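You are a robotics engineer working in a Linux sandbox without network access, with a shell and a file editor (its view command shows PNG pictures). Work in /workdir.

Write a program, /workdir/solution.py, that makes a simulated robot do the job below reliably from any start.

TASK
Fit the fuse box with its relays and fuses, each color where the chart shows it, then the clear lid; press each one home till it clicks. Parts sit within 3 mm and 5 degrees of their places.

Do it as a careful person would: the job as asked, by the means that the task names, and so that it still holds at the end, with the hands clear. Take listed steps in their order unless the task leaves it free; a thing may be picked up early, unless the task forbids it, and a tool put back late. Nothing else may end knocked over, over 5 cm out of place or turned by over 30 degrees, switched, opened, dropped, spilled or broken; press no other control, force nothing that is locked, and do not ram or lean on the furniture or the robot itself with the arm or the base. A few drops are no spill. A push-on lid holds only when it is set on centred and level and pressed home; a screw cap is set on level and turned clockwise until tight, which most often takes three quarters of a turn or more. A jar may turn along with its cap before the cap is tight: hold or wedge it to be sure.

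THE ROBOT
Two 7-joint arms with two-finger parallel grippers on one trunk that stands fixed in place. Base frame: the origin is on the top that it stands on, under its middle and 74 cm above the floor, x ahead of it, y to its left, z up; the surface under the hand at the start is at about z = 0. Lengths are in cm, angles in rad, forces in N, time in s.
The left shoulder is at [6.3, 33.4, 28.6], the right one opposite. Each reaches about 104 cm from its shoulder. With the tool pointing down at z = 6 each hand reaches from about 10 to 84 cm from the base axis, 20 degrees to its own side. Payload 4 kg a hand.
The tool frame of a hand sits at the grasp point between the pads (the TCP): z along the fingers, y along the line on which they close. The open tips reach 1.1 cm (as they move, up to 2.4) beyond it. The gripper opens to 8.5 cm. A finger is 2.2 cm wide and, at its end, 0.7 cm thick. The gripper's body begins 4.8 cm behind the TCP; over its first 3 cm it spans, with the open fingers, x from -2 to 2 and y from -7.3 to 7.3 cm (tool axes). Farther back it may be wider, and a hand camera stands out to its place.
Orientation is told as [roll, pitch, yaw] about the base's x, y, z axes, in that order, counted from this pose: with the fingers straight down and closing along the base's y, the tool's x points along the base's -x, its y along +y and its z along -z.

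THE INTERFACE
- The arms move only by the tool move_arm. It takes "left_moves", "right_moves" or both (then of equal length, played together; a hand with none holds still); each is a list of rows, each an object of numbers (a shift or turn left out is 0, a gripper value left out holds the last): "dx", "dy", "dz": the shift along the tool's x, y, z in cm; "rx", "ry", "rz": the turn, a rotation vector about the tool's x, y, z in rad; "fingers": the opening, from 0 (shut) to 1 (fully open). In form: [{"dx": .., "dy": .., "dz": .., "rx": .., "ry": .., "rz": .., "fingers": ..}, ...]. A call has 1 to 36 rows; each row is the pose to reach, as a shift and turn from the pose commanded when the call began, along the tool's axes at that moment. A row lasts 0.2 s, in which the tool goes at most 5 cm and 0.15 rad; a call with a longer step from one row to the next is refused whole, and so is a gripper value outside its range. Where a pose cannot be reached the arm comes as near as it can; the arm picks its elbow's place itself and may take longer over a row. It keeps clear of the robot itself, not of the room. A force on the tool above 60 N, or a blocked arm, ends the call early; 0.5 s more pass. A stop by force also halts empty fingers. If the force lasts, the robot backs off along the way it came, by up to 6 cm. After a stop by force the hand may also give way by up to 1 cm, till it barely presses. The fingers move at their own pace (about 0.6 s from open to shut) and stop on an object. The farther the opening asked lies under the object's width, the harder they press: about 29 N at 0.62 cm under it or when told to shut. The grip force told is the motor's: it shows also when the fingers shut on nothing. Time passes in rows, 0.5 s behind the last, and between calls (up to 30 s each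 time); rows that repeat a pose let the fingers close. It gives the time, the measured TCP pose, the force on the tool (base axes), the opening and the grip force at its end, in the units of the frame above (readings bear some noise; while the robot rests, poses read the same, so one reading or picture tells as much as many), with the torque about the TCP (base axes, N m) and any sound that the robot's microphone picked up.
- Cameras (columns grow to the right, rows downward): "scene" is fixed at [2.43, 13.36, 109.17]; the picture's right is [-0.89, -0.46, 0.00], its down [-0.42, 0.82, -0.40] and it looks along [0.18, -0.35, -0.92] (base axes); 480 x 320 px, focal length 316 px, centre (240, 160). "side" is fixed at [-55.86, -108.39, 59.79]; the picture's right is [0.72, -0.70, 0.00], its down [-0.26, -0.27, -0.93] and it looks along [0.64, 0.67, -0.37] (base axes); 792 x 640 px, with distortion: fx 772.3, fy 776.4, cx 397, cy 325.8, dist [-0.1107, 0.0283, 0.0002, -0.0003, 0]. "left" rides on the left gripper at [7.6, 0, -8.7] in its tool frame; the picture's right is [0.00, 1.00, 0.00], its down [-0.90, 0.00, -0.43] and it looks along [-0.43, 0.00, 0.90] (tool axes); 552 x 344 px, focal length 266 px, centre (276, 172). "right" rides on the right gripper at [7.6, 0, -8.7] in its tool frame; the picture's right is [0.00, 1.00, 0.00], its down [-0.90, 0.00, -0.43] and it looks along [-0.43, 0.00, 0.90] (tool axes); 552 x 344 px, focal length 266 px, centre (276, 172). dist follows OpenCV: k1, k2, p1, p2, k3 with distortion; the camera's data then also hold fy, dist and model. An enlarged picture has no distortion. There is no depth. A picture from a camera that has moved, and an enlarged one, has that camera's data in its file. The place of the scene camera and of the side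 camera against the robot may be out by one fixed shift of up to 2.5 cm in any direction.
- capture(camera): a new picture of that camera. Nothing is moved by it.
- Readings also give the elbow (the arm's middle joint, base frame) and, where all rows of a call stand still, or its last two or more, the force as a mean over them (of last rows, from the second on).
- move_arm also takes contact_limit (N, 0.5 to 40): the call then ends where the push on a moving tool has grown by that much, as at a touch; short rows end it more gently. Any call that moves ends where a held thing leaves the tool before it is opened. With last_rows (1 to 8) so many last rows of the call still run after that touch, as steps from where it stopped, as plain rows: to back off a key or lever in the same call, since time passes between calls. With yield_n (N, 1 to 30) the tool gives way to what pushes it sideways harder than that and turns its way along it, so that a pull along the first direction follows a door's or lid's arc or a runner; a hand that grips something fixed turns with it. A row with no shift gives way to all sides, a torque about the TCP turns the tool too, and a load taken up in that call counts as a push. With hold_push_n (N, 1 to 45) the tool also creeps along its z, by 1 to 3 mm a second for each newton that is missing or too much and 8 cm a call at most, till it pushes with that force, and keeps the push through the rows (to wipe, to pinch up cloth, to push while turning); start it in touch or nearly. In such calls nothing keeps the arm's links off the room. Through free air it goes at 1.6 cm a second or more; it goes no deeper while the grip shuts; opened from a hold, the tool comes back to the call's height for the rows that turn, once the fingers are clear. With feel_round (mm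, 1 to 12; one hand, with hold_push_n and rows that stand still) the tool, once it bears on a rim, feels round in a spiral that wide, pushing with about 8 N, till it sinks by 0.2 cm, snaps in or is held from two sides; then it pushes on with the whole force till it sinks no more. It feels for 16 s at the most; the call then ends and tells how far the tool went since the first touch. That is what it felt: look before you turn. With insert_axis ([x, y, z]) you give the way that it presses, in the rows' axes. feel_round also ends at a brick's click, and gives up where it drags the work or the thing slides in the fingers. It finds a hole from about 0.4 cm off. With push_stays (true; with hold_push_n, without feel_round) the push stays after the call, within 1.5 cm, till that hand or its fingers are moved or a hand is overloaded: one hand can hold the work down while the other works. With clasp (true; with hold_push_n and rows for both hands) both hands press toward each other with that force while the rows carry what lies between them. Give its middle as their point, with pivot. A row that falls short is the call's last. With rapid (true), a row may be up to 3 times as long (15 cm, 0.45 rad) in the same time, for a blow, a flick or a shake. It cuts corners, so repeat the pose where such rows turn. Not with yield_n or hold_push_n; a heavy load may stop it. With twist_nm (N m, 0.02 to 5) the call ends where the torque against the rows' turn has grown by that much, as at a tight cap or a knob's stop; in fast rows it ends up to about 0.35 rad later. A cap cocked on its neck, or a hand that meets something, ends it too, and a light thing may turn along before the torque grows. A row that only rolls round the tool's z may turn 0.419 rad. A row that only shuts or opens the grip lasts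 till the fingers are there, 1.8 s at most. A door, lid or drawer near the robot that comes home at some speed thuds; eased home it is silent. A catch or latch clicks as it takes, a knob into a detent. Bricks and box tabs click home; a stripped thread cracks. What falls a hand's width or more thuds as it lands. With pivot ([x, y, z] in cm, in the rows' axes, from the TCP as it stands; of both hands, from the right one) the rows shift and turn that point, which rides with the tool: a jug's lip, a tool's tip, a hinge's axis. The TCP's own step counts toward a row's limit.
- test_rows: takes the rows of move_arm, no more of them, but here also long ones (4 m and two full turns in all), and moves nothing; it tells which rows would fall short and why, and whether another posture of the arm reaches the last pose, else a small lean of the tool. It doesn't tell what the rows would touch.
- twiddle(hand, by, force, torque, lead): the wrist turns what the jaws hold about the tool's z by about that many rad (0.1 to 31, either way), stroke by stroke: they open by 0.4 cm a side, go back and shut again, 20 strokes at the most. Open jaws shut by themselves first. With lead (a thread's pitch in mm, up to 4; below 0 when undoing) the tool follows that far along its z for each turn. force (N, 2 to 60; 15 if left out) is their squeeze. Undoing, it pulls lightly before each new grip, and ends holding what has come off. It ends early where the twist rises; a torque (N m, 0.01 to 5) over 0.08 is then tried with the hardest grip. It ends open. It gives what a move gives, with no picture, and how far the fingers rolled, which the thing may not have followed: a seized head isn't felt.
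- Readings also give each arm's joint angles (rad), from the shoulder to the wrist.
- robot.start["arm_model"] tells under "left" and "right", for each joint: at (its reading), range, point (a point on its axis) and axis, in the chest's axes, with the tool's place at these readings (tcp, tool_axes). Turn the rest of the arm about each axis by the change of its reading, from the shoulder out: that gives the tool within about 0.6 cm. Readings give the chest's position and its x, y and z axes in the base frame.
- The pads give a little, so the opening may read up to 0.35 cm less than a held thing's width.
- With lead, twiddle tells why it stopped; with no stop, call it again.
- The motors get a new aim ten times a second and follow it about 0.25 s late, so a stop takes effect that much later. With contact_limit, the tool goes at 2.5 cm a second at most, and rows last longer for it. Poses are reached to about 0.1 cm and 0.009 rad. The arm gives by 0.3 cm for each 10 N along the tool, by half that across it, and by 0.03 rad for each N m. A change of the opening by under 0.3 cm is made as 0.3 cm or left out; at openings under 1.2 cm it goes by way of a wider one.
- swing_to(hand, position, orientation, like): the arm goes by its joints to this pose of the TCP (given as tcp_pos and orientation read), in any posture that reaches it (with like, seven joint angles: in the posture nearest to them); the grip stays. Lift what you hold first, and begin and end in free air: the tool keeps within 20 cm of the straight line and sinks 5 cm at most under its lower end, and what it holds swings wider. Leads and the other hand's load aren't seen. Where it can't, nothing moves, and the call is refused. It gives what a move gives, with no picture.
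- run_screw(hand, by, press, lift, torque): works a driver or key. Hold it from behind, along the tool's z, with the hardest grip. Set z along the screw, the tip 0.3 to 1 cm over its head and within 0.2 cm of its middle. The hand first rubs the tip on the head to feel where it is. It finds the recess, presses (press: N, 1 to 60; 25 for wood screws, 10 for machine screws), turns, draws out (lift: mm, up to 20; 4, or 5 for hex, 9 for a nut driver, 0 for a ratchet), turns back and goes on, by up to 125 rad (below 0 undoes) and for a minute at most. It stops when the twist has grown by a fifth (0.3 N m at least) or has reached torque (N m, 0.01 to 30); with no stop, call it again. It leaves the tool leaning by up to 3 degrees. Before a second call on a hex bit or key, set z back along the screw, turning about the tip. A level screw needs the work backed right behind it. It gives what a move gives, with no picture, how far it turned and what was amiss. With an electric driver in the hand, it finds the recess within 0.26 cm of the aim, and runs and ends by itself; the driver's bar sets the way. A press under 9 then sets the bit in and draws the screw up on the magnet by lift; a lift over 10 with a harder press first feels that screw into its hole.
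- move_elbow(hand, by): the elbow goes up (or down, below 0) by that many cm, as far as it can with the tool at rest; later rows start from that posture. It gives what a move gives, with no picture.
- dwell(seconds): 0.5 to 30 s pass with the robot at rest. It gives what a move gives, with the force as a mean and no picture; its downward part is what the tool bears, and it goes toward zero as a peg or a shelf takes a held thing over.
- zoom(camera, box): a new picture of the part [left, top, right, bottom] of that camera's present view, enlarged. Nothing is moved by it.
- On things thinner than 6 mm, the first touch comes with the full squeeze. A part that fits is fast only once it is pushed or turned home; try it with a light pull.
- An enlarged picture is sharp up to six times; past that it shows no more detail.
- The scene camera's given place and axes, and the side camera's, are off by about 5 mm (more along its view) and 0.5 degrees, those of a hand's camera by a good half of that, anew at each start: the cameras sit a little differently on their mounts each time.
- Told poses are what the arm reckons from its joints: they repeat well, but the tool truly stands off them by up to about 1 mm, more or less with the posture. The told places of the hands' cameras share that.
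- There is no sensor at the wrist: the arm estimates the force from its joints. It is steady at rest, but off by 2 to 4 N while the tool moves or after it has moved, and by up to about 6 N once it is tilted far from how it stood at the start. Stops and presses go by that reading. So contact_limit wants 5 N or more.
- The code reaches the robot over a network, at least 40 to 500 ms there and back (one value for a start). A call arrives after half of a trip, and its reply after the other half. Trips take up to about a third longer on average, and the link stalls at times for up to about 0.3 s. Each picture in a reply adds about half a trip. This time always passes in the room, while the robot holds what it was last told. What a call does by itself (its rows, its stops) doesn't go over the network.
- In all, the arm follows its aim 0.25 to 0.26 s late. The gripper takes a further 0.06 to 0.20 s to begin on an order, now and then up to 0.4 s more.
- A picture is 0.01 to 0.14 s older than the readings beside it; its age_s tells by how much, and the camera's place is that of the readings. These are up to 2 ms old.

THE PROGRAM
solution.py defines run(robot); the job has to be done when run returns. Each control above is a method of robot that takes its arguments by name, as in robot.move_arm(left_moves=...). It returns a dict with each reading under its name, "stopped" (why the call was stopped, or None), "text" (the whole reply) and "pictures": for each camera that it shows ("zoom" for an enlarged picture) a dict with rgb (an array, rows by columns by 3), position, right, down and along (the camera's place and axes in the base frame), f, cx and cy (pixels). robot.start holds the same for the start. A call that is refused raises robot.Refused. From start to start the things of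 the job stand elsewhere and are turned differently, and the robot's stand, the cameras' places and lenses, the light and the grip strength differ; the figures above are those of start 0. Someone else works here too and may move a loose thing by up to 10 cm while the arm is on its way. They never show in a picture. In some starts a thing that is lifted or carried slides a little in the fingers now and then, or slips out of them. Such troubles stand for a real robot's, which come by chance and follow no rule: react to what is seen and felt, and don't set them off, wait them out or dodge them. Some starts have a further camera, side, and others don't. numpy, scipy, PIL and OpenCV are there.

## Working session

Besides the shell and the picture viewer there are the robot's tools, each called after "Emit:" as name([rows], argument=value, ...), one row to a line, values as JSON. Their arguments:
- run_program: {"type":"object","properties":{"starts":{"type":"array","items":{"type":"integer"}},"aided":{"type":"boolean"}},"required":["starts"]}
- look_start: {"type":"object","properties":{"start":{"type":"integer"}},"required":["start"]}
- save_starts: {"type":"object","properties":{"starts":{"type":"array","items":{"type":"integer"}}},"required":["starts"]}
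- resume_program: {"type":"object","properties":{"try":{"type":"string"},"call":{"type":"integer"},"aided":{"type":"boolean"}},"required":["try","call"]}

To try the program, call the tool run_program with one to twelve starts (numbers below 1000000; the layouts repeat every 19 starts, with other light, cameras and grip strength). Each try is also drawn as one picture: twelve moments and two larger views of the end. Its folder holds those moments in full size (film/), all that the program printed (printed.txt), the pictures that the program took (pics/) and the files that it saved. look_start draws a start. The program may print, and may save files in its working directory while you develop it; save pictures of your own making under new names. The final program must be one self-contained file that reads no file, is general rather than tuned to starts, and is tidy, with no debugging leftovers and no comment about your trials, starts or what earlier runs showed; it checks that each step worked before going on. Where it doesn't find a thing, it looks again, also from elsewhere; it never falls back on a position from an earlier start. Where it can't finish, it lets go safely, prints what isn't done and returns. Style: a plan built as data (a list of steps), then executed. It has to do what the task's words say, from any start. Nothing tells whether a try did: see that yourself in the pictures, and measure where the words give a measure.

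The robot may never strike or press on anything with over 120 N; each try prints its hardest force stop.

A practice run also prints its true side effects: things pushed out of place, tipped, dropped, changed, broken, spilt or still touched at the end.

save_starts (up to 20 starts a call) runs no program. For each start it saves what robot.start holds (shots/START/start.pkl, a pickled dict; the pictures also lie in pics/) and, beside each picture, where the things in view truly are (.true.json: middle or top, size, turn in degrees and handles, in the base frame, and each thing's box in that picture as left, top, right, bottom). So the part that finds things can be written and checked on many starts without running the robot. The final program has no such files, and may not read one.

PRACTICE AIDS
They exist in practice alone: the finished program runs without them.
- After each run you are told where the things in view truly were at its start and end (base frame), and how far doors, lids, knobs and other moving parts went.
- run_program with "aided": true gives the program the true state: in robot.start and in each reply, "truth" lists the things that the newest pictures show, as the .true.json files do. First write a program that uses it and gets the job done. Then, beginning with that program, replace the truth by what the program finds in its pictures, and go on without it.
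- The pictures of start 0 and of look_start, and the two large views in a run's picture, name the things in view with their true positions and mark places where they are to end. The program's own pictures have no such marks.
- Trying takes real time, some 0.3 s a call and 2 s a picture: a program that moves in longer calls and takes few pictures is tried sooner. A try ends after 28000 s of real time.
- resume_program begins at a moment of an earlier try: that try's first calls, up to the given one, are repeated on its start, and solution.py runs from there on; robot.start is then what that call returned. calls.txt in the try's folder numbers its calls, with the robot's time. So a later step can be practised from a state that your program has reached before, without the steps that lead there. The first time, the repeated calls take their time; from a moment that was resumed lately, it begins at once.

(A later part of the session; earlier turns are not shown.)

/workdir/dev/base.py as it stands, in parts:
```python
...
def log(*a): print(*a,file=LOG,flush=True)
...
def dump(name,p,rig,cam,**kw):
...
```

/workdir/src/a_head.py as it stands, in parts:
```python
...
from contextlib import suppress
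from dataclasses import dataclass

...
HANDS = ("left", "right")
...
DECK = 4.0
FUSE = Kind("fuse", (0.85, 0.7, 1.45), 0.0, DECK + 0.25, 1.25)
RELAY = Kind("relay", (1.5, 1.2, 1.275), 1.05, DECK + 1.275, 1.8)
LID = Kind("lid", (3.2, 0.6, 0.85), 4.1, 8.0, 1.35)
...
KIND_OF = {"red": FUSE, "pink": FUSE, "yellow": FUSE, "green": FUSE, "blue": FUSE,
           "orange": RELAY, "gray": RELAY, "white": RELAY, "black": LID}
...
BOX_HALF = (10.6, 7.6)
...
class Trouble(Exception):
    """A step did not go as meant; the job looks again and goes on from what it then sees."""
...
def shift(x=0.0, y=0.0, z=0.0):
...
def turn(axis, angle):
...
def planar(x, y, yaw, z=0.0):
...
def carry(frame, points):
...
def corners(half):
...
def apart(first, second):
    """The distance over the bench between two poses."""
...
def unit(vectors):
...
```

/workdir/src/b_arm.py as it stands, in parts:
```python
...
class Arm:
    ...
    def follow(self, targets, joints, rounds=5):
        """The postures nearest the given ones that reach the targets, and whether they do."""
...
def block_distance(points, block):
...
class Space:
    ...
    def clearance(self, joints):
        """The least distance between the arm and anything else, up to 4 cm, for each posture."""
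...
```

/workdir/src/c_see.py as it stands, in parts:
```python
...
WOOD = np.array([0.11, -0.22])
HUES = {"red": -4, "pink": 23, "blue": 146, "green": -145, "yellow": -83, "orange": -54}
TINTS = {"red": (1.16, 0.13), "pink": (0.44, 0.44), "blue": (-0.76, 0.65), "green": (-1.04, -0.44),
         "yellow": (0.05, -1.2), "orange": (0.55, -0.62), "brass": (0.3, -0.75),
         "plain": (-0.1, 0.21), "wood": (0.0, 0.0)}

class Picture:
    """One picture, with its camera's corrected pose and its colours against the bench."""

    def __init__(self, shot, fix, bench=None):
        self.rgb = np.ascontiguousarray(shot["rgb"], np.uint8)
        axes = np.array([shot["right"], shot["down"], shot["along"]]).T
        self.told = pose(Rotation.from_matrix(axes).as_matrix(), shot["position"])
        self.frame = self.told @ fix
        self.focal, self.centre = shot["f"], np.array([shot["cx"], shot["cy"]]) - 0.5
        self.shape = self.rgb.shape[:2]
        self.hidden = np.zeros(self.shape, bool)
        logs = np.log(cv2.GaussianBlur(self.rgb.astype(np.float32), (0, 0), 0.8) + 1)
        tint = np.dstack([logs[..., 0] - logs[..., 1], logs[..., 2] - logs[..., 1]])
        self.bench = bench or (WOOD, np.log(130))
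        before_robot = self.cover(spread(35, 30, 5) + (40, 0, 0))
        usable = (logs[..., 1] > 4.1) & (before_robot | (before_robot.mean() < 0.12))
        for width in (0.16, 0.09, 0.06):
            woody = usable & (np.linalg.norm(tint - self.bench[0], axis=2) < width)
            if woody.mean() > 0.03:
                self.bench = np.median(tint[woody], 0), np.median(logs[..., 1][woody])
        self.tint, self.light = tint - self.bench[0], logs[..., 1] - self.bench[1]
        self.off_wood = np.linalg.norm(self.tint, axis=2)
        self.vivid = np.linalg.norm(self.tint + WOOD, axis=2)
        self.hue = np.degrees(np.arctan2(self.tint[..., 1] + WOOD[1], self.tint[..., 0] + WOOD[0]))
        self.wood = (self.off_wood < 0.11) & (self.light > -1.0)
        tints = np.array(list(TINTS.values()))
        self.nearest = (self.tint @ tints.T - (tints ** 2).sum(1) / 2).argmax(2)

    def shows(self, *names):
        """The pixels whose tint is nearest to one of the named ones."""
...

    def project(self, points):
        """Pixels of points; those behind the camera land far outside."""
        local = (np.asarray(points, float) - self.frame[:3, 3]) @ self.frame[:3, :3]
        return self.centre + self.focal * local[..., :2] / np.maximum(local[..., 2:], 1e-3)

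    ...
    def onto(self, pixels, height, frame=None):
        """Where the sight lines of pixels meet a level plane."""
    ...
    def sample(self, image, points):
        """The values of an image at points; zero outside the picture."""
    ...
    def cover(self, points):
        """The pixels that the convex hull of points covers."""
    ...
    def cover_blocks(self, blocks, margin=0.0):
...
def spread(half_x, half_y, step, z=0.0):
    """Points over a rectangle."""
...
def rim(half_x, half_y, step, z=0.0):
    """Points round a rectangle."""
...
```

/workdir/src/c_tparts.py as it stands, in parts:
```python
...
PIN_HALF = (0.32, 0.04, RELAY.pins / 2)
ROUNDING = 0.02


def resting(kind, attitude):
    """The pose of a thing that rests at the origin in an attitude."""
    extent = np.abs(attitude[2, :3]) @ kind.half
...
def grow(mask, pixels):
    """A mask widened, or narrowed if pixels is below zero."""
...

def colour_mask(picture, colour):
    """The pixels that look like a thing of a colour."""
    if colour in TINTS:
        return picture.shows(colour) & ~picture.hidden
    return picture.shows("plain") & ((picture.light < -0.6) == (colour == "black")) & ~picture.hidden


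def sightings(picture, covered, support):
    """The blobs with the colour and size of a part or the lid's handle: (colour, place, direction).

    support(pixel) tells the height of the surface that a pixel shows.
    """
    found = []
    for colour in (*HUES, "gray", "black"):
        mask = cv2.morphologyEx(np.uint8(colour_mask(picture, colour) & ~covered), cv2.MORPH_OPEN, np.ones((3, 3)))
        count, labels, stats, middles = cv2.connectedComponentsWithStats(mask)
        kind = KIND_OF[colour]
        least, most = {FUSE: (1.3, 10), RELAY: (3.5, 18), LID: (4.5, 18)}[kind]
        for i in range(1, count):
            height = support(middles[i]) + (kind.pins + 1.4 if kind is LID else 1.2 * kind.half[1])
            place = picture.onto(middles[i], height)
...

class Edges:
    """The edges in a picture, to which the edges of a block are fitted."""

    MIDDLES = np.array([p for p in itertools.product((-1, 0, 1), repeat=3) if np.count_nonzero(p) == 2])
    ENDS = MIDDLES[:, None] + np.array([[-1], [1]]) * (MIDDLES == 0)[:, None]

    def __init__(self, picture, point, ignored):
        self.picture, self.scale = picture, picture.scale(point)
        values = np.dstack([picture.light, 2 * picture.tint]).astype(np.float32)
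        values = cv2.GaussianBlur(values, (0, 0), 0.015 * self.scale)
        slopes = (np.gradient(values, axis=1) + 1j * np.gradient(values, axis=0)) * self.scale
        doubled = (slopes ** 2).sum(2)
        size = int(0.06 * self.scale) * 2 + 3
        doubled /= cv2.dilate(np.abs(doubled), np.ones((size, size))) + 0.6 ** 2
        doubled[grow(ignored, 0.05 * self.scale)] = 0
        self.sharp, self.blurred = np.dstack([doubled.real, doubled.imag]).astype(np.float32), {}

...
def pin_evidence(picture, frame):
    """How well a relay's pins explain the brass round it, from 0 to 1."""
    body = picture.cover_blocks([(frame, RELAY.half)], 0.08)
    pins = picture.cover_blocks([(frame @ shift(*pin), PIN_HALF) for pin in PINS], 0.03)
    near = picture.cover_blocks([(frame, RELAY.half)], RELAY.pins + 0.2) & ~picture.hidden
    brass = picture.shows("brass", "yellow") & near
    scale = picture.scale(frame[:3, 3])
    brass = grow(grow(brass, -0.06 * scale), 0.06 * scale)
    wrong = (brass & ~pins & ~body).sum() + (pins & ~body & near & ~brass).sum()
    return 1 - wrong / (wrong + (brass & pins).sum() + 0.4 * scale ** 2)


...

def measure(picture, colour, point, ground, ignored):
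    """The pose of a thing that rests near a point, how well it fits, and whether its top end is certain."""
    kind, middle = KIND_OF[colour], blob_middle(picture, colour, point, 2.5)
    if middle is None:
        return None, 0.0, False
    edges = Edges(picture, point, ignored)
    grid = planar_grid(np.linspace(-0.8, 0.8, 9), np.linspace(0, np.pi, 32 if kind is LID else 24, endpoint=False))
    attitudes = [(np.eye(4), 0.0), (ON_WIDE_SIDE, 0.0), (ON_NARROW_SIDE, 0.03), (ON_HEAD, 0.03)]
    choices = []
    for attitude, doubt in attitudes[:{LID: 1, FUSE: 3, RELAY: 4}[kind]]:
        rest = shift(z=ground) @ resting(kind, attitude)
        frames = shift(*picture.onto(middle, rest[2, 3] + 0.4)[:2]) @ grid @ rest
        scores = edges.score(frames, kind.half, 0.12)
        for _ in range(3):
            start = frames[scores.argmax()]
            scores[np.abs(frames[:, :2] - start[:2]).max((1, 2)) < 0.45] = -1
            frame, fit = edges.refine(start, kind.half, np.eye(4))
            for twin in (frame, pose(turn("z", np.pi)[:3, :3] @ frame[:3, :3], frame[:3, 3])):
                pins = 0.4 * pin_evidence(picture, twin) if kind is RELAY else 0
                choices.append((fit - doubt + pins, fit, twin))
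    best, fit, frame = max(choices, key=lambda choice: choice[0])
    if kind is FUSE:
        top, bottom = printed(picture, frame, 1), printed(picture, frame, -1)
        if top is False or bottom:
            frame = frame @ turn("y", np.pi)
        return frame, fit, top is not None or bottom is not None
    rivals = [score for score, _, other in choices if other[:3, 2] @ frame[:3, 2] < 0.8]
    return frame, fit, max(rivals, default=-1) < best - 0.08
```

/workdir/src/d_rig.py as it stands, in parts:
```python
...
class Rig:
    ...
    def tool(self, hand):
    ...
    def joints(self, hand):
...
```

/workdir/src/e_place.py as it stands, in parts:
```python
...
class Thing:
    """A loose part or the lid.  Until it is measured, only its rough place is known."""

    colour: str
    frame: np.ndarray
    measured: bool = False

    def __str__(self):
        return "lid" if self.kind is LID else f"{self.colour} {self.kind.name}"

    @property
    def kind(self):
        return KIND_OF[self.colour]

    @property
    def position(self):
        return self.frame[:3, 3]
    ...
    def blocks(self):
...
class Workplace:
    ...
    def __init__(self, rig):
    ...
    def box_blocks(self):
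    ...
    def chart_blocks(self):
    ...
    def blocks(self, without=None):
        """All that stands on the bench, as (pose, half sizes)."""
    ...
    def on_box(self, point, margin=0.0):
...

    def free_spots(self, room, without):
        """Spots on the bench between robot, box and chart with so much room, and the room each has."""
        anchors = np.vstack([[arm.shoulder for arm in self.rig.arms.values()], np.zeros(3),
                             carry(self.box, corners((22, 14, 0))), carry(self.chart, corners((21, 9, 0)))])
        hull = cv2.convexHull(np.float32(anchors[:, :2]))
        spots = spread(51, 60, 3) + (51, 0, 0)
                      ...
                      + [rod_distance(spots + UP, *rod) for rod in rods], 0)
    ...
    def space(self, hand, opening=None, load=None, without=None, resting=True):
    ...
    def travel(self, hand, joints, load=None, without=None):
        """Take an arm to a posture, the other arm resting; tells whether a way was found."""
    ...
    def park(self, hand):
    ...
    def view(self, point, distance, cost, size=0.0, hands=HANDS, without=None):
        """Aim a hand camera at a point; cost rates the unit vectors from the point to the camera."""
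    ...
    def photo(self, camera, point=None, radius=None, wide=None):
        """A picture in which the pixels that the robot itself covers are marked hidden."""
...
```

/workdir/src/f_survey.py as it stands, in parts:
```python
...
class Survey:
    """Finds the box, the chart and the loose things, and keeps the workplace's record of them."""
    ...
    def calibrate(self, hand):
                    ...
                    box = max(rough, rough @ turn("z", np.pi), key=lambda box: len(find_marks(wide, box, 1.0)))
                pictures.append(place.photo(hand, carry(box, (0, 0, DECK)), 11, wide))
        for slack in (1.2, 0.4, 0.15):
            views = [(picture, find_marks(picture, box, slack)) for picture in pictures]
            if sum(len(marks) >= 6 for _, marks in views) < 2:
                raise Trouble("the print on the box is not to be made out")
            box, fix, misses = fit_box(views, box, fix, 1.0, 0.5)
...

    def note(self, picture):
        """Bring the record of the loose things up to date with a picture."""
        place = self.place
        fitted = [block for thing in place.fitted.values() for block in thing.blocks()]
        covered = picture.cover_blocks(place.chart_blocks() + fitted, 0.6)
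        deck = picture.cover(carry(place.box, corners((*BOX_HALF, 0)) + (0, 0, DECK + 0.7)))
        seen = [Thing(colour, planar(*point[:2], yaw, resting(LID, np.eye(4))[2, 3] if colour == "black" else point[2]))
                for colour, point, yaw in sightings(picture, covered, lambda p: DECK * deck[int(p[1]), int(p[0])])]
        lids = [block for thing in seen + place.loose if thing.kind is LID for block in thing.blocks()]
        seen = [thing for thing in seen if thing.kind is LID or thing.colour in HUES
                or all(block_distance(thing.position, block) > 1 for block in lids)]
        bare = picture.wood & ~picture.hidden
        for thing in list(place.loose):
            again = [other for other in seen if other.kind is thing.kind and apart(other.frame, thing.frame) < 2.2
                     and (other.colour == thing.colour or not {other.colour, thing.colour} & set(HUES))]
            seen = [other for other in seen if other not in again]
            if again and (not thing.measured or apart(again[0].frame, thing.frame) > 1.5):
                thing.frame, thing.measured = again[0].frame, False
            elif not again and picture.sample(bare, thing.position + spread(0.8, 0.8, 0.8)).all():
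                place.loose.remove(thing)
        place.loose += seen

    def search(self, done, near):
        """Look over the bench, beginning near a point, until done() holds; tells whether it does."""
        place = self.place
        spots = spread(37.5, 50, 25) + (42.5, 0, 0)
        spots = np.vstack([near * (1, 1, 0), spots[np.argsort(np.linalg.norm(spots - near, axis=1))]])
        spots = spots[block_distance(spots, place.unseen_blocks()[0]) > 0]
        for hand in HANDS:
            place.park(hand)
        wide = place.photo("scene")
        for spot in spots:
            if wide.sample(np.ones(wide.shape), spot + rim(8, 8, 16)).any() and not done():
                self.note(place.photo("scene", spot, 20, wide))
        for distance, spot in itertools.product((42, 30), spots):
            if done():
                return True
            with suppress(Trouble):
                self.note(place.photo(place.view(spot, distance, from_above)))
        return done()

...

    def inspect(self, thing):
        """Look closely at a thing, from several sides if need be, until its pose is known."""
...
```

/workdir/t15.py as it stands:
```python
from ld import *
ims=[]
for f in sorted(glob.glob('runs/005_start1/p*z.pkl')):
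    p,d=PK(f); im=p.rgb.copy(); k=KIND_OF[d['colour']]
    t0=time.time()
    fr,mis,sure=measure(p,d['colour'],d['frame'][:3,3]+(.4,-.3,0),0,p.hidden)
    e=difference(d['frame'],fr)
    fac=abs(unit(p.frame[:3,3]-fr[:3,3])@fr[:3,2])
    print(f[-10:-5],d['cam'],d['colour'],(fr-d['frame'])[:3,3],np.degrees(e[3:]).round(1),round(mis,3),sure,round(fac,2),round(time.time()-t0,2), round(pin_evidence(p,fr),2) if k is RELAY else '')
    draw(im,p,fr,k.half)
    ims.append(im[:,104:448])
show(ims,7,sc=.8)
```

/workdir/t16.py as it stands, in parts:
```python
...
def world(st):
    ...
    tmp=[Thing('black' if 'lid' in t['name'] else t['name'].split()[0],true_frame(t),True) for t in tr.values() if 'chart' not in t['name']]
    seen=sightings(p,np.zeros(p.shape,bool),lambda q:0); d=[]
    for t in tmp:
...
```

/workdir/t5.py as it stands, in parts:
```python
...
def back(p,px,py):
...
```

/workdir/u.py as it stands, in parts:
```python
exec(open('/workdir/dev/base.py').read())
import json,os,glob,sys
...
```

View /workdir/pics/a.png

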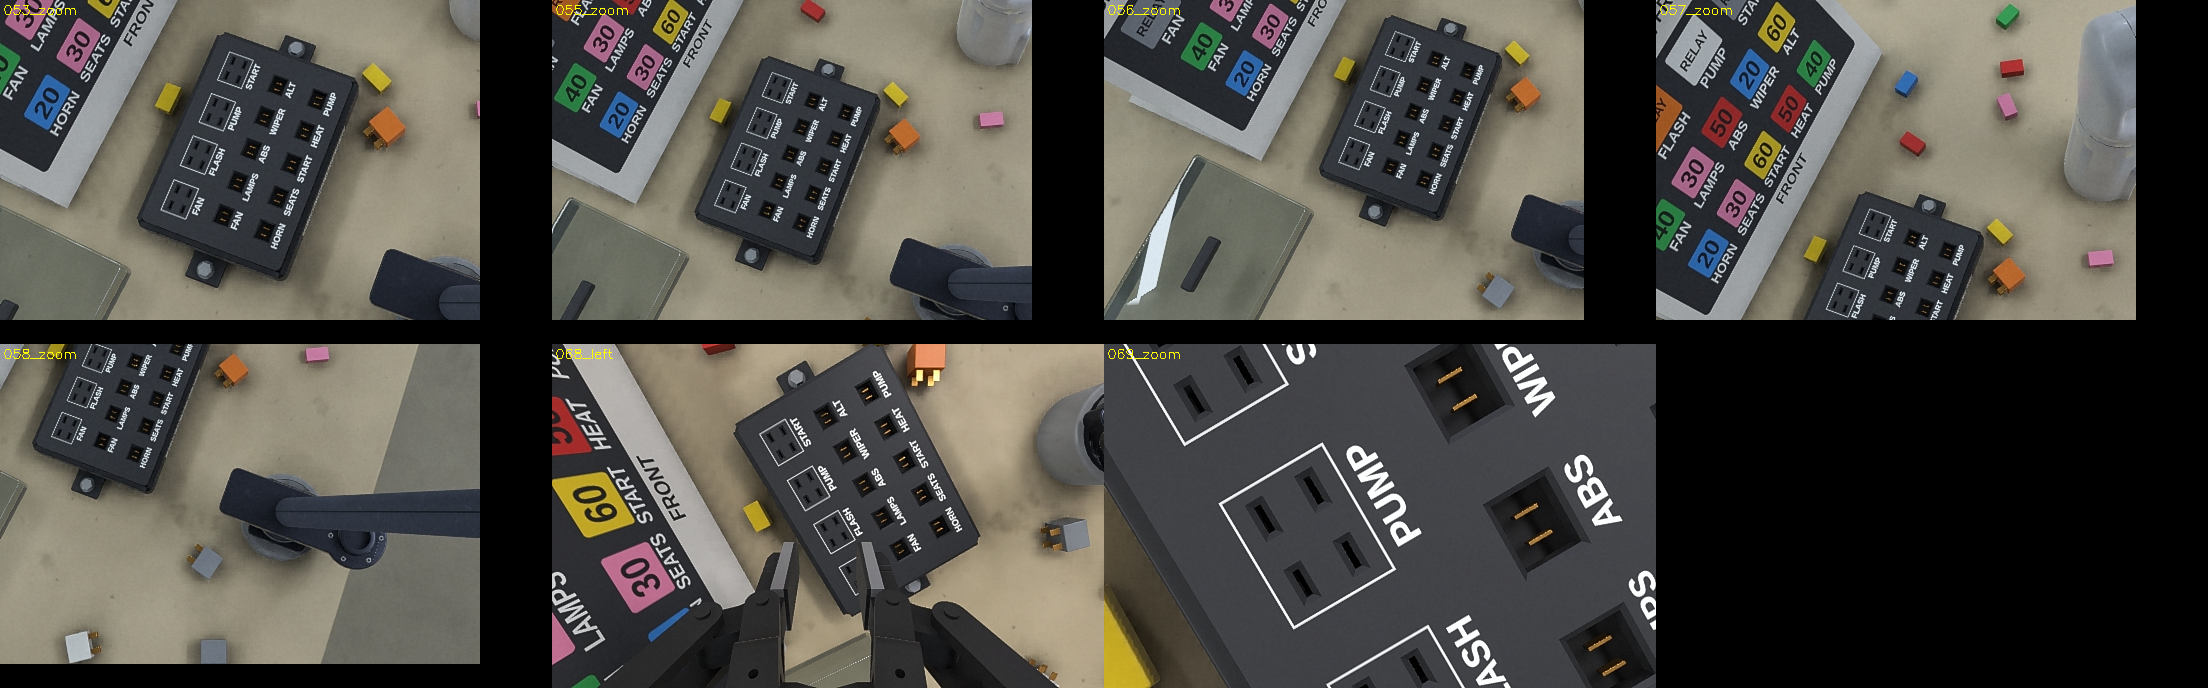

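```bash
cd /workdir && python3 - <<'E'
s=open('src/c_tparts.py').read()
a=s.index('def sightings'); b=s.index('class Edges')
s=s[:a]+'''def sightings(picture, covered, deck):
    """The blobs with the colour and size of a part or the lid's handle: (colour, place, direction).

    covered marks the pixels to pass over, deck those that show the box's deck.
    """
    found, cut = [], grow(np.pad(picture.hidden | covered, 1, constant_values=True), 2)[1:-1, 1:-1]
    for colour in (*HUES, "gray", "black"):
        mask = grow(grow(colour_mask(picture, colour) & ~covered, -1), 1)
        depth = cv2.distanceTransform(np.uint8(mask), cv2.DIST_L2, 5)
        count, labels, stats, middles = cv2.connectedComponentsWithStats(np.uint8(mask))
        kind = KIND_OF[colour]
        least, thinnest, thickest = {FUSE: (1.2, 0.35, 1.6), RELAY: (3.5, 0.8, 2.3), LID: (4.5, 0.45, 1.2)}[kind]
        for i in range(1, count):
            on_deck = deck[int(middles[i, 1]), int(middles[i, 0])]
            height = DECK * on_deck + (kind.pins + 1.4 if kind is LID else 1.2 * kind.half[1])
            place = picture.onto(middles[i], height)
            scale = picture.scale(place)
            if not least < stats[i, cv2.CC_STAT_AREA] / scale ** 2 < 22 or np.linalg.norm(place) > 115:
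                continue
            blob = labels == i
            thickness = depth[blob].max() / scale
            if not thinnest < thickness < thickest or (on_deck and scale < 5):
                continue
            blob &= grow(depth > 0.6 * thickness * scale, 0.8 * thickness * scale)
            around = grow(blob, 1.4 * scale) & ~grow(blob, 0.8 * scale)
            points = picture.onto(np.argwhere(blob)[:, ::-1], height)
            sizes, axes = np.linalg.eigh(np.cov(points[:, :2].T))
            length, name = np.sqrt(12 * sizes[1]), colour
            if kind is LID:
                fits = 5.6 < length < 7.8 and not cut[blob].any() and (picture.off_wood[around] < 0.16).mean() > 0.8
            else:
                fits = length < 5.5 and mask[around].mean() < 0.25
            if colour == "gray":
                ground = picture.light[around & picture.wood]
                light = np.percentile(picture.light[blob], 70) - (np.percentile(ground, 70) if len(ground) else 0)
                name = "white" if light > 0.1 else "gray"
            if fits:
                found.append((name, points.mean(0), np.arctan2(axes[1, 1], axes[0, 1])))
    return found


'''+s[b:]
open('src/c_tparts.py','w').write(s)
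s=open('src/f_survey.py').read()
s=s.replace('sightings(picture, covered, lambda p: DECK * deck[int(p[1]), int(p[0])])','sightings(picture, covered, deck)')
s=s.replace('''                pictures.append(place.photo(hand, carry(box, (0, 0, DECK)), 11, wide))
''','''                pictures.append(place.photo(hand, carry(box, (0, 0, DECK)), 11, wide))
        nearer, reached = rig.arms[hand].follow(rig.tool(hand) @ shift(z=8), rig.joints(hand))
        if reached[0] and place.space(hand).clearance(nearer)[0] > 0 and place.travel(hand, nearer[0]):
            pictures.append(place.photo(hand))
''')
open('src/f_survey.py','w').write(s)
s=open('t16.py').read().replace('lambda q:0','np.zeros(p.shape,bool)'); open('t16.py','w').write(s)
s=open('dev/base.py').read()
s+='''
_note=Survey.note
NOTES=[0]
def note(self,p):
    before=set(self.place.loose); _note(self,p); NOTES[0]+=1
    new=[t for t in self.place.loose if t not in before]; gone=[t for t in before if t not in self.place.loose]
    tr=getattr(self.rig,'truth',None)
    bad=[t for t in new if tr is not None and not any((t.colour in u['name'] or t.kind is LID and 'lid' in u['name']) and np.linalg.norm(u['centre'][:2]-t.position[:2])<2.5 for u in tr)]
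    if new or gone: log('  note',NOTES[0],'new',[(t.colour,*t.position.round(1).tolist()) for t in new],'gone',[(t.colour,*t.position.round(1).tolist()) for t in gone],'BAD' if bad else '',[str(t) for t in bad])
    if bad or gone: dump(f'note{NOTES[0]:03d}',p,self.rig,'any',box=self.place.box,chart=self.place.chart,truth=tr)
Survey.note=note
'''
open('dev/base.py','w').write(s)
E
cat > t19.py <<'E'
from t16 import *
for st in range(19):
    rig,place,things,sc=world(st); sv=Survey(place); out=[]
    for cam in ('scene','left','right'):
        class R: pass
        rig.shoot=lambda c,*a: Picture(rig.readings['pictures'][c],np.eye(4))
        p=place.photo(cam); place.loose=[]; place.doubt=1.5*(cam=='scene'); sv.note(p)
        ok=[t for t in things if any(s.colour==t.colour and apart(s.frame,t.frame)<4 for s in place.loose)]
        vis=[t for t in things if p.sample(~p.hidden&~p.cover_blocks(place.chart_blocks()+place.box_blocks()),t.position+spread(1,1,1)).all()]
        bad=[(s.colour,*s.position.round().tolist()) for s in place.loose if not any(s.colour==t.colour and apart(s.frame,t.frame)<4 for t in things)]
        out.append(f'{cam} {len(ok)} miss {[t.colour for t in vis if t not in ok]} bad {bad}')
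    print(st,' | '.join(out))
E
python3 t19.py
```

```text
0 scene 11 miss ['yellow', 'yellow'] bad [('gray', 43.0, -46.0, 1.0)] | left 2 miss [] bad [] | right 6 miss [] bad []
1 scene 11 miss [] bad [('blue', -46.0, 11.0, 1.0), ('gray', -4.0, -110.0, 1.0), ('gray', -12.0, -70.0, 1.0), ('gray', -45.0, -73.0, 1.0), ('gray', -52.0, -73.0, 1.0), ('gray', -54.0, -67.0, 1.0), ('gray', -33.0, -57.0, 1.0), ('gray', -57.0, -48.0, 1.0)] | left 3 miss [] bad [] | right 2 miss [] bad []
2 scene 12 miss [] bad [('gray', 77.0, 44.0, 1.0)] | left 0 miss ['black'] bad [('gray', 50.0, 61.0, 1.0), ('gray', 100.0, -0.0, 1.0)] | right 1 miss [] bad []
3 scene 12 miss ['yellow'] bad [] | left 4 miss [] bad [] | right 9 miss [] bad [('gray', 88.0, -22.0, 1.0)]
4 scene 14 miss [] bad [('gray', 66.0, 63.0, 1.0)] | left 2 miss [] bad [] | right 7 miss [] bad []
5 scene 10 miss ['yellow', 'black'] bad [] | left 10 miss ['black'] bad [] | right 6 miss ['red'] bad [('pink', 34.0, 13.0, 1.0), ('white', 39.0, 6.0, 1.0)]
6 scene 10 miss ['yellow', 'yellow'] bad [('gray', 54.0, 33.0, 1.0), ('white', 13.0, 1.0, 1.0)] | left 6 miss [] bad [] | right 1 miss [] bad []
7 scene 11 miss [] bad [] | left 6 miss [] bad [] | right 3 miss [] bad []
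8 scene 13 miss [] bad [] | left 5 miss [] bad [] | right 10 miss [] bad [('white', 69.0, 41.0, 1.0)]
9 scene 13 miss [] bad [] | left 7 miss [] bad [('gray', 94.0, 4.0, 1.0)] | right 7 miss ['yellow', 'black'] bad [('pink', 38.0, 16.0, 1.0)]
10 scene 11 miss ['yellow', 'black'] bad [('gray', -50.0, 30.0, 1.0)] | left 7 miss [] bad [('gray', 100.0, 12.0, 1.0)] | right 8 miss ['yellow'] bad [('blue', 48.0, 41.0, 1.0)]
11 scene 10 miss ['yellow', 'black'] bad [] | left 4 miss [] bad [('gray', 87.0, 8.0, 1.0)] | right 7 miss [] bad []
12 scene 14 miss ['black'] bad [] | left 4 miss [] bad [] | right 10 miss ['yellow', 'black'] bad [('red', 59.0, 49.0, 1.0), ('blue', 48.0, 43.0, 1.0)]
13 scene 11 miss ['yellow'] bad [('white', 10.0, 50.0, 1.0)] | left 2 miss [] bad [('gray', 91.0, 60.0, 1.0)] | right 5 miss [] bad []
14 scene 11 miss ['yellow', 'black'] bad [] | left 5 miss ['gray'] bad [('white', 39.0, 6.0, 1.0), ('white', 52.0, 17.0, 1.0)] | right 12 miss ['yellow'] bad []
15 scene 9 miss ['yellow', 'yellow'] bad [] | left 5 miss ['black'] bad [] | right 7 miss [] bad []
16 scene 11 miss ['yellow'] bad [('gray', 68.0, 56.0, 1.0)] | left 0 miss [] bad [] | right 1 miss [] bad [('gray', 88.0, -33.0, 1.0)]
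17 scene 12 miss ['gray'] bad [('white', 6.0, 24.0, 1.0), ('white', 1.0, 30.0, 1.0)] | left 2 miss [] bad [('gray', 90.0, 64.0, 1.0)] | right 7 miss [] bad []
18 scene 10 miss [] bad [] | left 5 miss [] bad [] | right 5 miss [] bad []
```

```bash
cd /workdir && python3 - <<'E'
s=open('src/c_see.py').read()
a=s.index('TINTS = {'); b=s.index('\n\nclass Picture')
s=s[:a]+s[b:]
a=s.index('        tints = np.array(list(TINTS'); b=s.index('    def project(')
s=s[:a]+'''        self.plain = (self.tint @ unit(-WOOD) > 0.11) & (self.vivid < 0.25)

    def hued(self, low, high):
        """The vivid pixels with a hue between two angles (degrees)."""
        return (self.vivid > 0.42) & ((self.hue - low) % 360 < high - low)

'''+s[b:]
open('src/c_see.py','w').write(s)
s=open('src/c_tparts.py').read()
a=s.index('def colour_mask'); b=s.index('def sightings')
s=s[:a]+'''def colour_mask(picture, colour):
    """The pixels that look like a thing of a colour, or of the colour that is easily taken for it."""
    colour = ALIKE.get(colour, colour)
    if colour in HUE_RANGES:
        return picture.hued(*HUE_RANGES[colour]) & ~picture.hidden
    return picture.plain & ((picture.light < -0.6) == (colour == "black")) & ~picture.hidden


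def shade(picture, colour, face, around):
    """Which of two like colours the pixels of an upward face have."""
    if ALIKE.get(colour, colour) == "red":
        return "pink" if np.percentile(picture.hue[face], 60) > 11 else "red"
    if ALIKE.get(colour, colour) == "gray":
        ground = picture.light[around & picture.wood & ~picture.hidden]
        light = np.percentile(picture.light[face], 60) - (np.percentile(ground, 75) if len(ground) else 0)
        return "white" if light > 0.12 else "gray"
    return colour


'''+s[b:]
s=s.replace('''ROUNDING = 0.02
''','''ROUNDING = 0.02
HUE_RANGES = {"red": (-25, 50), "blue": (110, 175), "green": (-175, -120), "yellow": (-100, -73), "orange": (-59, -30)}
BRASS = (-82, -59)
ALIKE = {"pink": "red", "white": "gray"}
''')
s=s.replace('for colour in (*HUES, "gray", "black"):','for colour in (*HUE_RANGES, "gray", "black"):')
a=s.index('            length, name = np.sqrt'); b=s.index('    return found')
s=s[:a]+'''            length, woody = np.sqrt(12 * sizes[1]), (picture.off_wood[around] < 0.16).mean()
            if kind is LID:
                fits = 5.4 < length < 7.8 and not cut[blob].any() and woody > 0.7
            else:
                fits = length < 5.5 and mask[around].mean() < 0.25 and (on_deck or woody > 0.3)
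            if fits:
                found.append((shade(picture, colour, blob, around), points.mean(0), np.arctan2(axes[1, 1], axes[0, 1])))
'''+s[b:]
s=s.replace('picture.shows("brass", "yellow") & near','picture.hued(*BRASS) & near')
open('src/c_tparts.py','w').write(s)
E
cat > t20.py <<'E'
from t16 import *
for st in range(19):
    rig,place,things,sc=world(st)
    q=np.array([carry(np.linalg.inv(place.chart),t.position) for t in things]); P=np.array([t.position for t in things])
    print(st,q.min(0)[:2].round(),q.max(0)[:2].round(),P.min(0)[:2].round(),P.max(0)[:2].round(),end=' | ' if st%2==0 else '\n')
E
python3 t20.py; echo; python3 t19.py; python3 t15.py | awk '{print $1,$3,$(NF-4),$(NF-3),$(NF)}' | tail -16 | tr '\n' ';'
```

```text
0 [-33. -49.] [ 47. -13.] [ 11. -57.] [45. 22.] | 1 [-38. -47.] [38. -6.] [  2. -55.] [40. 22.]
2 [-43. -53.] [29. -6.] [  2. -24.] [40. 53.] | 3 [-36. -50.] [37. -7.] [ 10. -14.] [82. 29.]
4 [-44. -45.] [43. -7.] [ 13. -22.] [50. 65.] | 5 [-39. -63.] [ 36. -14.] [ 15. -12.] [91. 33.]
6 [-44. -55.] [19. -1.] [ -2. -34.] [43. 34.] | 7 [-37. -59.] [ 46. -10.] [  3. -52.] [49. 26.]
8 [-52. -58.] [ 39. -16.] [  1. -10.] [91. 31.] | 9 [-37. -58.] [ 41. -18.] [  8. -12.] [88. 34.]
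10 [-33. -54.] [ 53. -14.] [  6. -12.] [92. 28.] | 11 [-43. -63.] [ 44. -17.] [10. -8.] [96. 27.]
12 [-30. -57.] [ 42. -21.] [11. -5.] [85. 30.] | 13 [-48. -56.] [ 41. -14.] [  4. -53.] [46. 36.]
14 [-42. -56.] [ 32. -16.] [20. -9.] [91. 30.] | 15 [-46. -53.] [ 46. -16.] [  9. -34.] [46. 58.]
16 [-40. -60.] [ 47. -22.] [  1. -53.] [40. 39.] | 17 [-66. -51.] [23. -6.] [  8. -40.] [45. 49.]
18 [-49. -44.] [ 38. -14.] [ 17. -34.] [46. 53.] | 
0 scene 13 miss [] bad [('gray', 85.0, -57.0, 1.0)] | left 2 miss [] bad [] | right 6 miss [] bad []
1 scene 12 miss [] bad [('blue', -46.0, 11.0, 1.0), ('gray', -19.0, -51.0, 1.0), ('gray', -52.0, -61.0, 1.0), ('gray', -60.0, -61.0, 1.0), ('gray', -12.0, -43.0, 1.0), ('gray', -51.0, -51.0, 1.0), ('gray', -49.0, -42.0, 1.0), ('gray', -40.0, -38.0, 1.0), ('gray', -47.0, -37.0, 1.0)] | left 3 miss [] bad [] | right 2 miss [] bad []
2 scene 14 miss [] bad [('gray', 77.0, 44.0, 1.0)] | left 0 miss ['black'] bad [('gray', 49.0, 61.0, 1.0), ('gray', 100.0, -0.0, 1.0)] | right 1 miss [] bad []
3 scene 14 miss [] bad [('yellow', -54.0, 26.0, 1.0)] | left 4 miss [] bad [] | right 8 miss ['orange'] bad [('gray', 88.0, -22.0, 1.0)]
4 scene 14 miss [] bad [('gray', 66.0, 63.0, 1.0)] | left 2 miss [] bad [('gray', 95.0, 60.0, 1.0)] | right 7 miss [] bad []
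5 scene 11 miss ['black'] bad [('orange', -43.0, 15.0, 1.0), ('gray', 71.0, -8.0, 1.0)] | left 8 miss ['orange', 'black'] bad [] | right 7 miss [] bad [('gray', 39.0, 6.0, 1.0), ('gray', 84.0, 5.0, 1.0)]
6 scene 14 miss [] bad [('gray', 54.0, 33.0, 1.0)] | left 6 miss [] bad [] | right 1 miss [] bad []
7 scene 12 miss [] bad [] | left 5 miss ['black'] bad [] | right 3 miss [] bad []
8 scene 14 miss [] bad [] | left 6 miss [] bad [] | right 10 miss [] bad [('white', 69.0, 41.0, 1.0)]
9 scene 13 miss [] bad [] | left 7 miss [] bad [('gray', 94.0, 5.0, 1.0)] | right 8 miss ['black'] bad []
10 scene 14 miss [] bad [('gray', -50.0, 30.0, 1.0)] | left 7 miss [] bad [] | right 9 miss [] bad [('red', 59.0, 47.0, 1.0), ('blue', 48.0, 41.0, 1.0), ('gray', 97.0, 13.0, 1.0)]
11 scene 12 miss [] bad [] | left 4 miss [] bad [('gray', 87.0, 9.0, 1.0)] | right 7 miss [] bad []
12 scene 14 miss ['black'] bad [('black', 83.0, -10.0, 5.0)] | left 4 miss [] bad [] | right 12 miss [] bad [('red', 59.0, 49.0, 1.0), ('blue', 48.0, 43.0, 1.0)]
13 scene 12 miss [] bad [] | left 2 miss [] bad [] | right 5 miss [] bad []
14 scene 14 miss [] bad [] | left 5 miss [] bad [('white', 39.0, 6.0, 1.0)] | right 13 miss [] bad []
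15 scene 11 miss [] bad [] | left 5 miss ['black'] bad [] | right 7 miss [] bad []
16 scene 13 miss [] bad [('gray', 68.0, 56.0, 1.0)] | left 0 miss [] bad [] | right 2 miss [] bad []
17 scene 14 miss [] bad [('white', 1.0, 30.0, 1.0)] | left 2 miss [] bad [('gray', 110.0, 4.0, 1.0)] | right 7 miss [] bad []
18 scene 11 miss [] bad [] | left 6 miss [] bad [] | right 4 miss [] bad []
p09_0 orange 0.606 True 0.93;p09_1 orange 0.583 True 0.9;p09_2 orange 0.565 True 0.94;p10_0 yellow ] 0.615 0.23;p11_0 gray 0.593 True 0.85;p11_1 gray 0.597 True 0.86;p11_2 gray 0.594 True 0.85;p12_0 gray 0.616 True 0.89;p12_1 gray 0.657 True 0.86;p12_2 gray 0.655 True 0.85;p13_0 black -179.3] 0.595 0.1;p13_1 black -179.6] 0.491 0.1;p13_2 black -179.3] 0.587 0.11;p14_0 white 0.466 True 0.89;p14_1 white 0.642 True 0.85;p14_2 white 0.469 True 0.89;
```

```bash
cd /workdir && python3 - <<'E'
s=open('src/f_survey.py').read()
a=s.index('    def note(self'); b=s.index('    def inspect(')
s=s[:a]+'''    def note(self, picture):
        """Bring the record of the loose things up to date with a picture."""
        place = self.place
        fitted = [block for thing in place.fitted.values() for block in thing.blocks()]
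        covered = picture.cover_blocks(place.chart_blocks() + fitted, 0.6)
        deck = picture.cover(carry(place.box, corners((*BOX_HALF, 0)) + (0, 0, DECK + 0.7)))
        seen = [Thing(colour, planar(*point[:2], yaw, LID.pins + LID.half[2] if colour == "black" else point[2]))
                for colour, point, yaw in sightings(picture, covered, deck) if place.in_work_area(point)]
        bare = picture.wood & ~picture.hidden
        for thing in list(place.loose):
            again = [other for other in seen if family(other.colour) == family(thing.colour)
                     and apart(other.frame, thing.frame) < 1.8 + thing.kind.pins]
            nearest = min(again, key=lambda other: apart(other.frame, thing.frame), default=None)
            if nearest:
                seen.remove(nearest)
                if not thing.measured or apart(nearest.frame, thing.frame) > 1.6:
                    thing.frame, thing.measured = nearest.frame, False
            elif picture.sample(bare, thing.position + spread(0.8, 0.8, 0.8)).all():
                place.loose.remove(thing)
        place.loose += seen
        lids = [block for thing in place.loose if thing.kind is LID for block in thing.blocks()]
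        place.loose = [thing for thing in place.loose if thing.measured or family(thing.colour) != "gray"
                       or all(block_distance(thing.position, block) > 1 for block in lids)]

    def search(self, done, near):
        """Look over the bench, beginning near a point, until done() holds; tells whether it does."""
        place = self.place
        spots = spread(37.5, 50, 25) + (42.5, 0, 0)
        spots = [near * (1, 1, 0)] + sorted(filter(place.in_work_area, spots), key=lambda s: np.linalg.norm(s - near))
        for hand in HANDS:
            place.park(hand)
        wide = place.photo("scene")
        for spot in spots:
            if wide.sample(np.ones(wide.shape), spot + rim(8, 8, 16)).any():
                self.note(place.photo("scene", spot, 19, wide))
        for distance, spot in itertools.product((42, 30), spots):
            if done():
                return True
            with suppress(Trouble):
                self.note(place.photo(place.view(spot, distance, from_above)))
        return done()

    def measure(self, hand, thing):
        """Measure a thing from where a hand is; tells whether its top end is certain, None if it is not seen."""
        place = self.place
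        wide = place.photo(hand)
        before, known = thing.frame, thing.measured
        self.note(wide)
        if thing not in place.loose:
            raise Trouble(f"the {thing} is not where it was")
        picture = place.photo(hand, thing.position, 2.2 + max(thing.kind.half), wide)
        frame, fit, certain = measure(picture, thing.colour, thing.position, DECK * place.on_box(thing.position))
        colour = face_colour(picture, thing.colour, frame) if fit > 0.3 else None
        if colour is None:
            return None
        if known and apart(frame, before) < 1.5:
            twins = [np.eye(4), turn("z", np.pi)] + [turn("x", np.pi), turn("y", np.pi)] * (not certain)
            frame = max((frame @ twin for twin in twins), key=lambda twin: (twin * before)[:3, :3].sum())
        thing.looks.append(colour)
        thing.frame, thing.measured, thing.colour = frame, True, max(thing.looks[::-1], key=thing.looks.count)
        return certain

'''+s[b:]
open('src/f_survey.py','w').write(s)
s=open('src/e_place.py').read()
s=s.replace('''    measured: bool = False
''','''    measured: bool = False
    looks: list = field(default_factory=list)
    mishaps: int = 0
''')
s=s.replace('''    def free_spots(''','''    def in_work_area(self, point):
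        """Whether a point lies between the robot's footing and the chart's back."""
        return point[0] > -13 and carry(np.linalg.inv(self.chart), point)[1] < 12

    def free_spots(''')
open('src/e_place.py','w').write(s)
s=open('src/a_head.py').read()
s=s.replace('import dataclass','import dataclass, field')
open('src/a_head.py','w').write(s)
s=open('src/c_tparts.py').read()
s=s.replace('''ALIKE = {"pink": "red", "white": "gray"}
''','').replace('ALIKE.get(colour, colour)','family(colour)')
s=s.replace('''def colour_mask(''','''def family(colour):
    """Red and pink, and gray and white, are found alike and told apart afterwards."""
    return {"pink": "red", "white": "gray"}.get(colour, colour)


def colour_mask(''').replace('of a colour, or of the colour that is easily taken for it."""','of a colour\'s family."""')
s=s.replace('''def sightings(''','''def face_colour(picture, colour, frame):
    """The colour of a resting thing's upward face; None if it is not of the colour's family."""
    half = np.array(KIND_OF[colour].half)
    tops = carry(frame, corners(half))
    face = picture.cover(tops[tops[:, 2] > frame[2, 3]])
    scale, whole = picture.scale(frame[:3, 3]), picture.cover(tops)
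    face = grow(face, -0.15 * scale) & ~picture.hidden
    own = face & colour_mask(picture, colour)
    if own.sum() <= 0.4 * face.sum():
        return None
    return shade(picture, colour, own, grow(whole, 1.2 * scale) & ~whole)


def sightings(''')
s=s.replace('def measure(picture, colour, point, ground, ignored):','def measure(picture, colour, point, ground):').replace('Edges(picture, point, ignored)','Edges(picture, point)')
s=s.replace('def __init__(self, picture, point, ignored):','def __init__(self, picture, point):').replace('grow(ignored, 0.05','grow(picture.hidden, 0.05')
open('src/c_tparts.py','w').write(s)
s=open('t15.py').read().replace(',0,p.hidden)',',0)').replace("round(fac,2),","round(fac,2),face_colour(p,d['colour'],fr),"); open('t15.py','w').write(s)
E
python3 t15.py | grep -o -E '^p[0-9_]+ left [a-z]+|(True|False) [0-9.]+ [a-zA-Z]+' | tr '\n' ' '; ./mk dev/base.py dev/exp1.py
```

```text
p00_0 left green False 0.22 green p01_0 left green False 0.29 green p02_0 left blue False 0.04 blue p03_0 left red False 0.05 red p04_0 left pink False 0.16 pink p05_0 left blue False 0.25 blue p06_0 left red False 0.03 red p07_0 left pink False 0.26 pink p08_0 left yellow True 0.39 yellow p09_0 left orange True 0.04 orange p09_1 left orange True 0.41 orange p09_2 left orange True 0.21 orange p10_0 left yellow False 0.11 yellow p11_0 left gray True 0.06 gray p11_1 left gray True 0.06 gray p11_2 left gray True 0.05 gray p12_0 left gray True 0.23 gray p12_1 left gray True 0.41 gray p12_2 left gray True 0.41 gray p13_0 left black True 0.97 black p13_1 left black True 0.97 black p13_2 left black True 0.97 black p14_0 left white True 0.24 white p14_1 left white True 0.5 white p14_2 left white True 0.24 white 
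```

Emit:
run_program(starts=[1], aided=true)

```text
start 1: the program crashed; ended at 164 s after 83 calls; force stops 0; side effects: none; picture: runs/007_start1/film.png
truly, at the start (base frame, cm): green fuse middle [24.0, -48.6, 0.7], turned -20.0 degrees; pink fuse middle [2.3, -21.5, 0.7], turned -64.0 degrees; red fuse middle [28.9, -27.5, 0.7], turned 75.0 degrees; blue fuse middle [40.5, -47.6, 0.7], turned 118.0 degrees; yellow fuse middle [14.8, -20.4, 0.7], turned -116.0 degrees; blue fuse middle [32.8, -34.9, 0.7], turned 170.0 degrees; pink fuse middle [19.6, -36.4, 0.7], turned 43.0 degrees; yellow fuse middle [34.7, -10.6, 0.7], turned 177.0 degrees; red fuse middle [20.9, -41.7, 0.7], turned -61.0 degrees; green fuse middle [31.1, -54.9, 0.7], turned 69.0 degrees; gray relay middle [2.3, 17.6, 1.2], turned 20.0 degrees; orange relay middle [12.1, -15.2, 1.2], turned -30.0 degrees; white relay middle [17.0, 21.9, 1.2], turned 124.0 degrees; gray relay middle [7.1, 8.0, 1.2], turned -105.0 degrees; clear lid middle [39.6, 17.2, 2.9], turned -95.0 degrees; fuse chart middle [48.2, -17.8, 13.3], turned -93.0 degrees
truly, at the end (base frame, cm): green fuse middle [24.0, -48.6, 0.7], turned -20.0 degrees; pink fuse middle [2.3, -21.5, 0.7], turned -64.0 degrees; red fuse middle [28.9, -27.5, 0.7], turned 75.0 degrees; blue fuse middle [40.5, -47.6, 0.7], turned 118.0 degrees; yellow fuse middle [14.8, -20.4, 0.7], turned -116.0 degrees; blue fuse middle [32.8, -34.9, 0.7], turned 170.0 degrees; pink fuse middle [19.6, -36.4, 0.7], turned 43.0 degrees; yellow fuse middle [34.7, -10.6, 0.7], turned 177.0 degrees; red fuse middle [20.9, -41.7, 0.7], turned -61.0 degrees; green fuse middle [31.1, -54.9, 0.7], turned 69.0 degrees; gray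 relay middle [2.3, 17.6, 1.2], turned 20.0 degrees; orange relay middle [12.1, -15.2, 1.2], turned -30.0 degrees; white relay middle [17.0, 21.9, 1.2], turned 124.0 degrees; gray relay middle [15.6, 11.9, 1.2], turned -120.0 degrees; clear lid middle [39.6, 17.2, 2.9], turned -95.0 degrees; fuse chart middle [48.2, -17.8, 13.3], turned -93.0 degrees
Traceback (most recent call last):
  File "solution.py", line 1621, in run
    w.take(thing,m); log('taken',w.load.opening,rig.last['text'])
    ~~~~~~^^^^^^^^^
  File "solution.py", line 1500, in take
    raise Trouble(f"the {hand} arm finds no way to the {thing}")
<run_path>.Trouble: the right arm finds no way to the gray relay
```

```bash
cd /workdir && cat runs/007_start1/log.txt | grep -v '^True' | awk '/^scene/{p=1} p||!/err/' | cut -c1-420
```

```text
left [23.786 -7.897] -1.5634062182131117 [ 0.114 -0.118 -0.568 -0.006 -0.003 -0.003] 52.3
right [23.757 -8.096] -1.5612117491376927 [ 0.017 -0.047 -0.442 -0.     0.002 -0.008] 96.2
['gray', 'orange', 'white', 'gray', 'green', 'pink', 'red', 'blue', 'yellow', 'blue', 'pink', 'yellow', 'red', 'green'] [ 48.2   -17.843] -92.49904423518609
scene [-0.429  0.98  -1.121 -0.001 -0.005 -0.011]
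  note 1 new [('red', 28.8, -27.3, 0.8), ('pink', 2.4, -21.7, 0.8), ('yellow', 14.8, -20.6, 0.8), ('yellow', 34.6, -10.7, 0.8), ('orange', 11.9, -15.9, 1.4)] gone []  []
  note 2 new [('gray', 6.4, 7.9, 1.4), ('black', 39.2, 17.3, 4.9)] gone []  []
  note 3 new [('red', 21.1, -41.8, 0.8), ('pink', 19.8, -36.5, 0.8), ('blue', 33.0, -35.0, 0.8), ('green', 24.3, -48.6, 0.8)] gone []  []
  note 4 new [('white', 17.2, 21.9, 1.4), ('gray', 2.3, 16.6, 1.4)] gone []  []
  note 8 new [('blue', 40.8, -47.6, 0.8)] gone []  []
  note 10 new [('green', 31.4, -55.0, 0.8)] gone []  []
   err r [ 0.003  0.019 -0.059] [-0.002  0.002  0.002] [0.6, 0.1, 2.2] 129.1 
   err r [-0.01   0.018 -0.017] [-0.005 -0.001  0.   ] [1.1, -1.2, 0.8] 134.7 
inspected gray relay (array([-0.03 , -0.124,  0.   ]), array([0. , 0.5, 0. ]), 90)
move right [15.  12.   1.2] [-0.  1. -0.] 3.0471797825080817
   err r [0.032 0.028 0.014] [ 0.001 -0.001  0.002] [1.5, -1.2, 0.8] 138.7 
   err r [-0.039 -0.029  0.007] [ 0.     0.002 -0.001] [1.8, -0.3, 0.8] 141.9 
   err r [ 0.01  -0.03  -0.036] [-0.     0.002 -0.003] [0.6, -1.5, 0.6] 144.1 
   err r [-0.04  -0.03  -0.056] [ 0.     0.002 -0.003] [-0.4, -1.0, 0.9] 146.1 
   err r [ 0.024 -0.016  0.047] [ 0.002  0.001 -0.003] [1.2, 0.0, 0.4] 149.3 
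taken 3.6 time_s: 149.3
left_tcp_pos: [19.15, 49.43, 37.5]
left_orientation: [0.003, -0.004, -0.74]
left_contact_force: [1.4, -0.6, 0.7]
left_ft_torque: [0.22, 0.17, -0.14]
left_width: 3.02
left_grasp_force: 0.0
left_joint angles: [-0.88, -0.251, 0.017, 1.852, 0.002, 1.539, -1.503]
left_elbow: [-1.1, 25.3, 69.31]
right_tcp_pos: [7.64, 10.08, 12.65]
right_orientation: [0.002, 0.248, 1.314]
right_contact_force: [1.2, 0.0, 0.4]
right_ft_torque: [0.21, 0.2, -0.13]
right_width: 3.6
right_grasp_force: 22.7
right_joint angles: [1.094, 0.775, -0.695, 1.555, 0.398, 1.222, 2.58]
right_elbow: [19.99, -7.4, 58.9]
right joints allow a turn about the tool's z of: [5.411, -1.047]
chest position: [0.01, 0.01, 28.58]
chest axes: [[1.0, 0.0, 0.0], [0.0, 1.0, 0.0], [0.0, 0.0, 1.0]]
inhand (array([ 0.034, -0.113,  0.011]), array([ 0.9,  0.3, -0.1]), 89)
   err r [ 0.074 -0.011  0.017] [-0.001 -0.002 -0.003] [1.5, 0.6, 0.7] 151.0 
   err r [ 0.032 -0.04  -0.07 ] [-0.002 -0.001 -0.001] [0.5, -0.1, 0.6] 152.6 
   err r [-0.046 -0.037  0.083] [ 0.001 -0.001 -0.001] [0.1, -0.9, 1.3] 159.3 
set time_s: 159.3
left_tcp_pos: [19.15, 49.43, 37.5]
left_orientation: [0.002, -0.004, -0.74]
left_contact_force: [1.4, -0.5, 0.6]
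left_ft_torque: [0.2, 0.18, -0.15]
left_width: 3.02
left_grasp_force: 0.1
   err r [0.018 0.032 0.043] [ 0.    -0.     0.002] [1.4, 0.2, 0.1] 161.8 
inspected gray relay (array([-0.119, -0.126,  0.   ]), array([-0. ,  0.5,  0. ]), 90)
move right [9.    9.    2.325] [-0.711  0.    -0.703] 5.044175864623561
```

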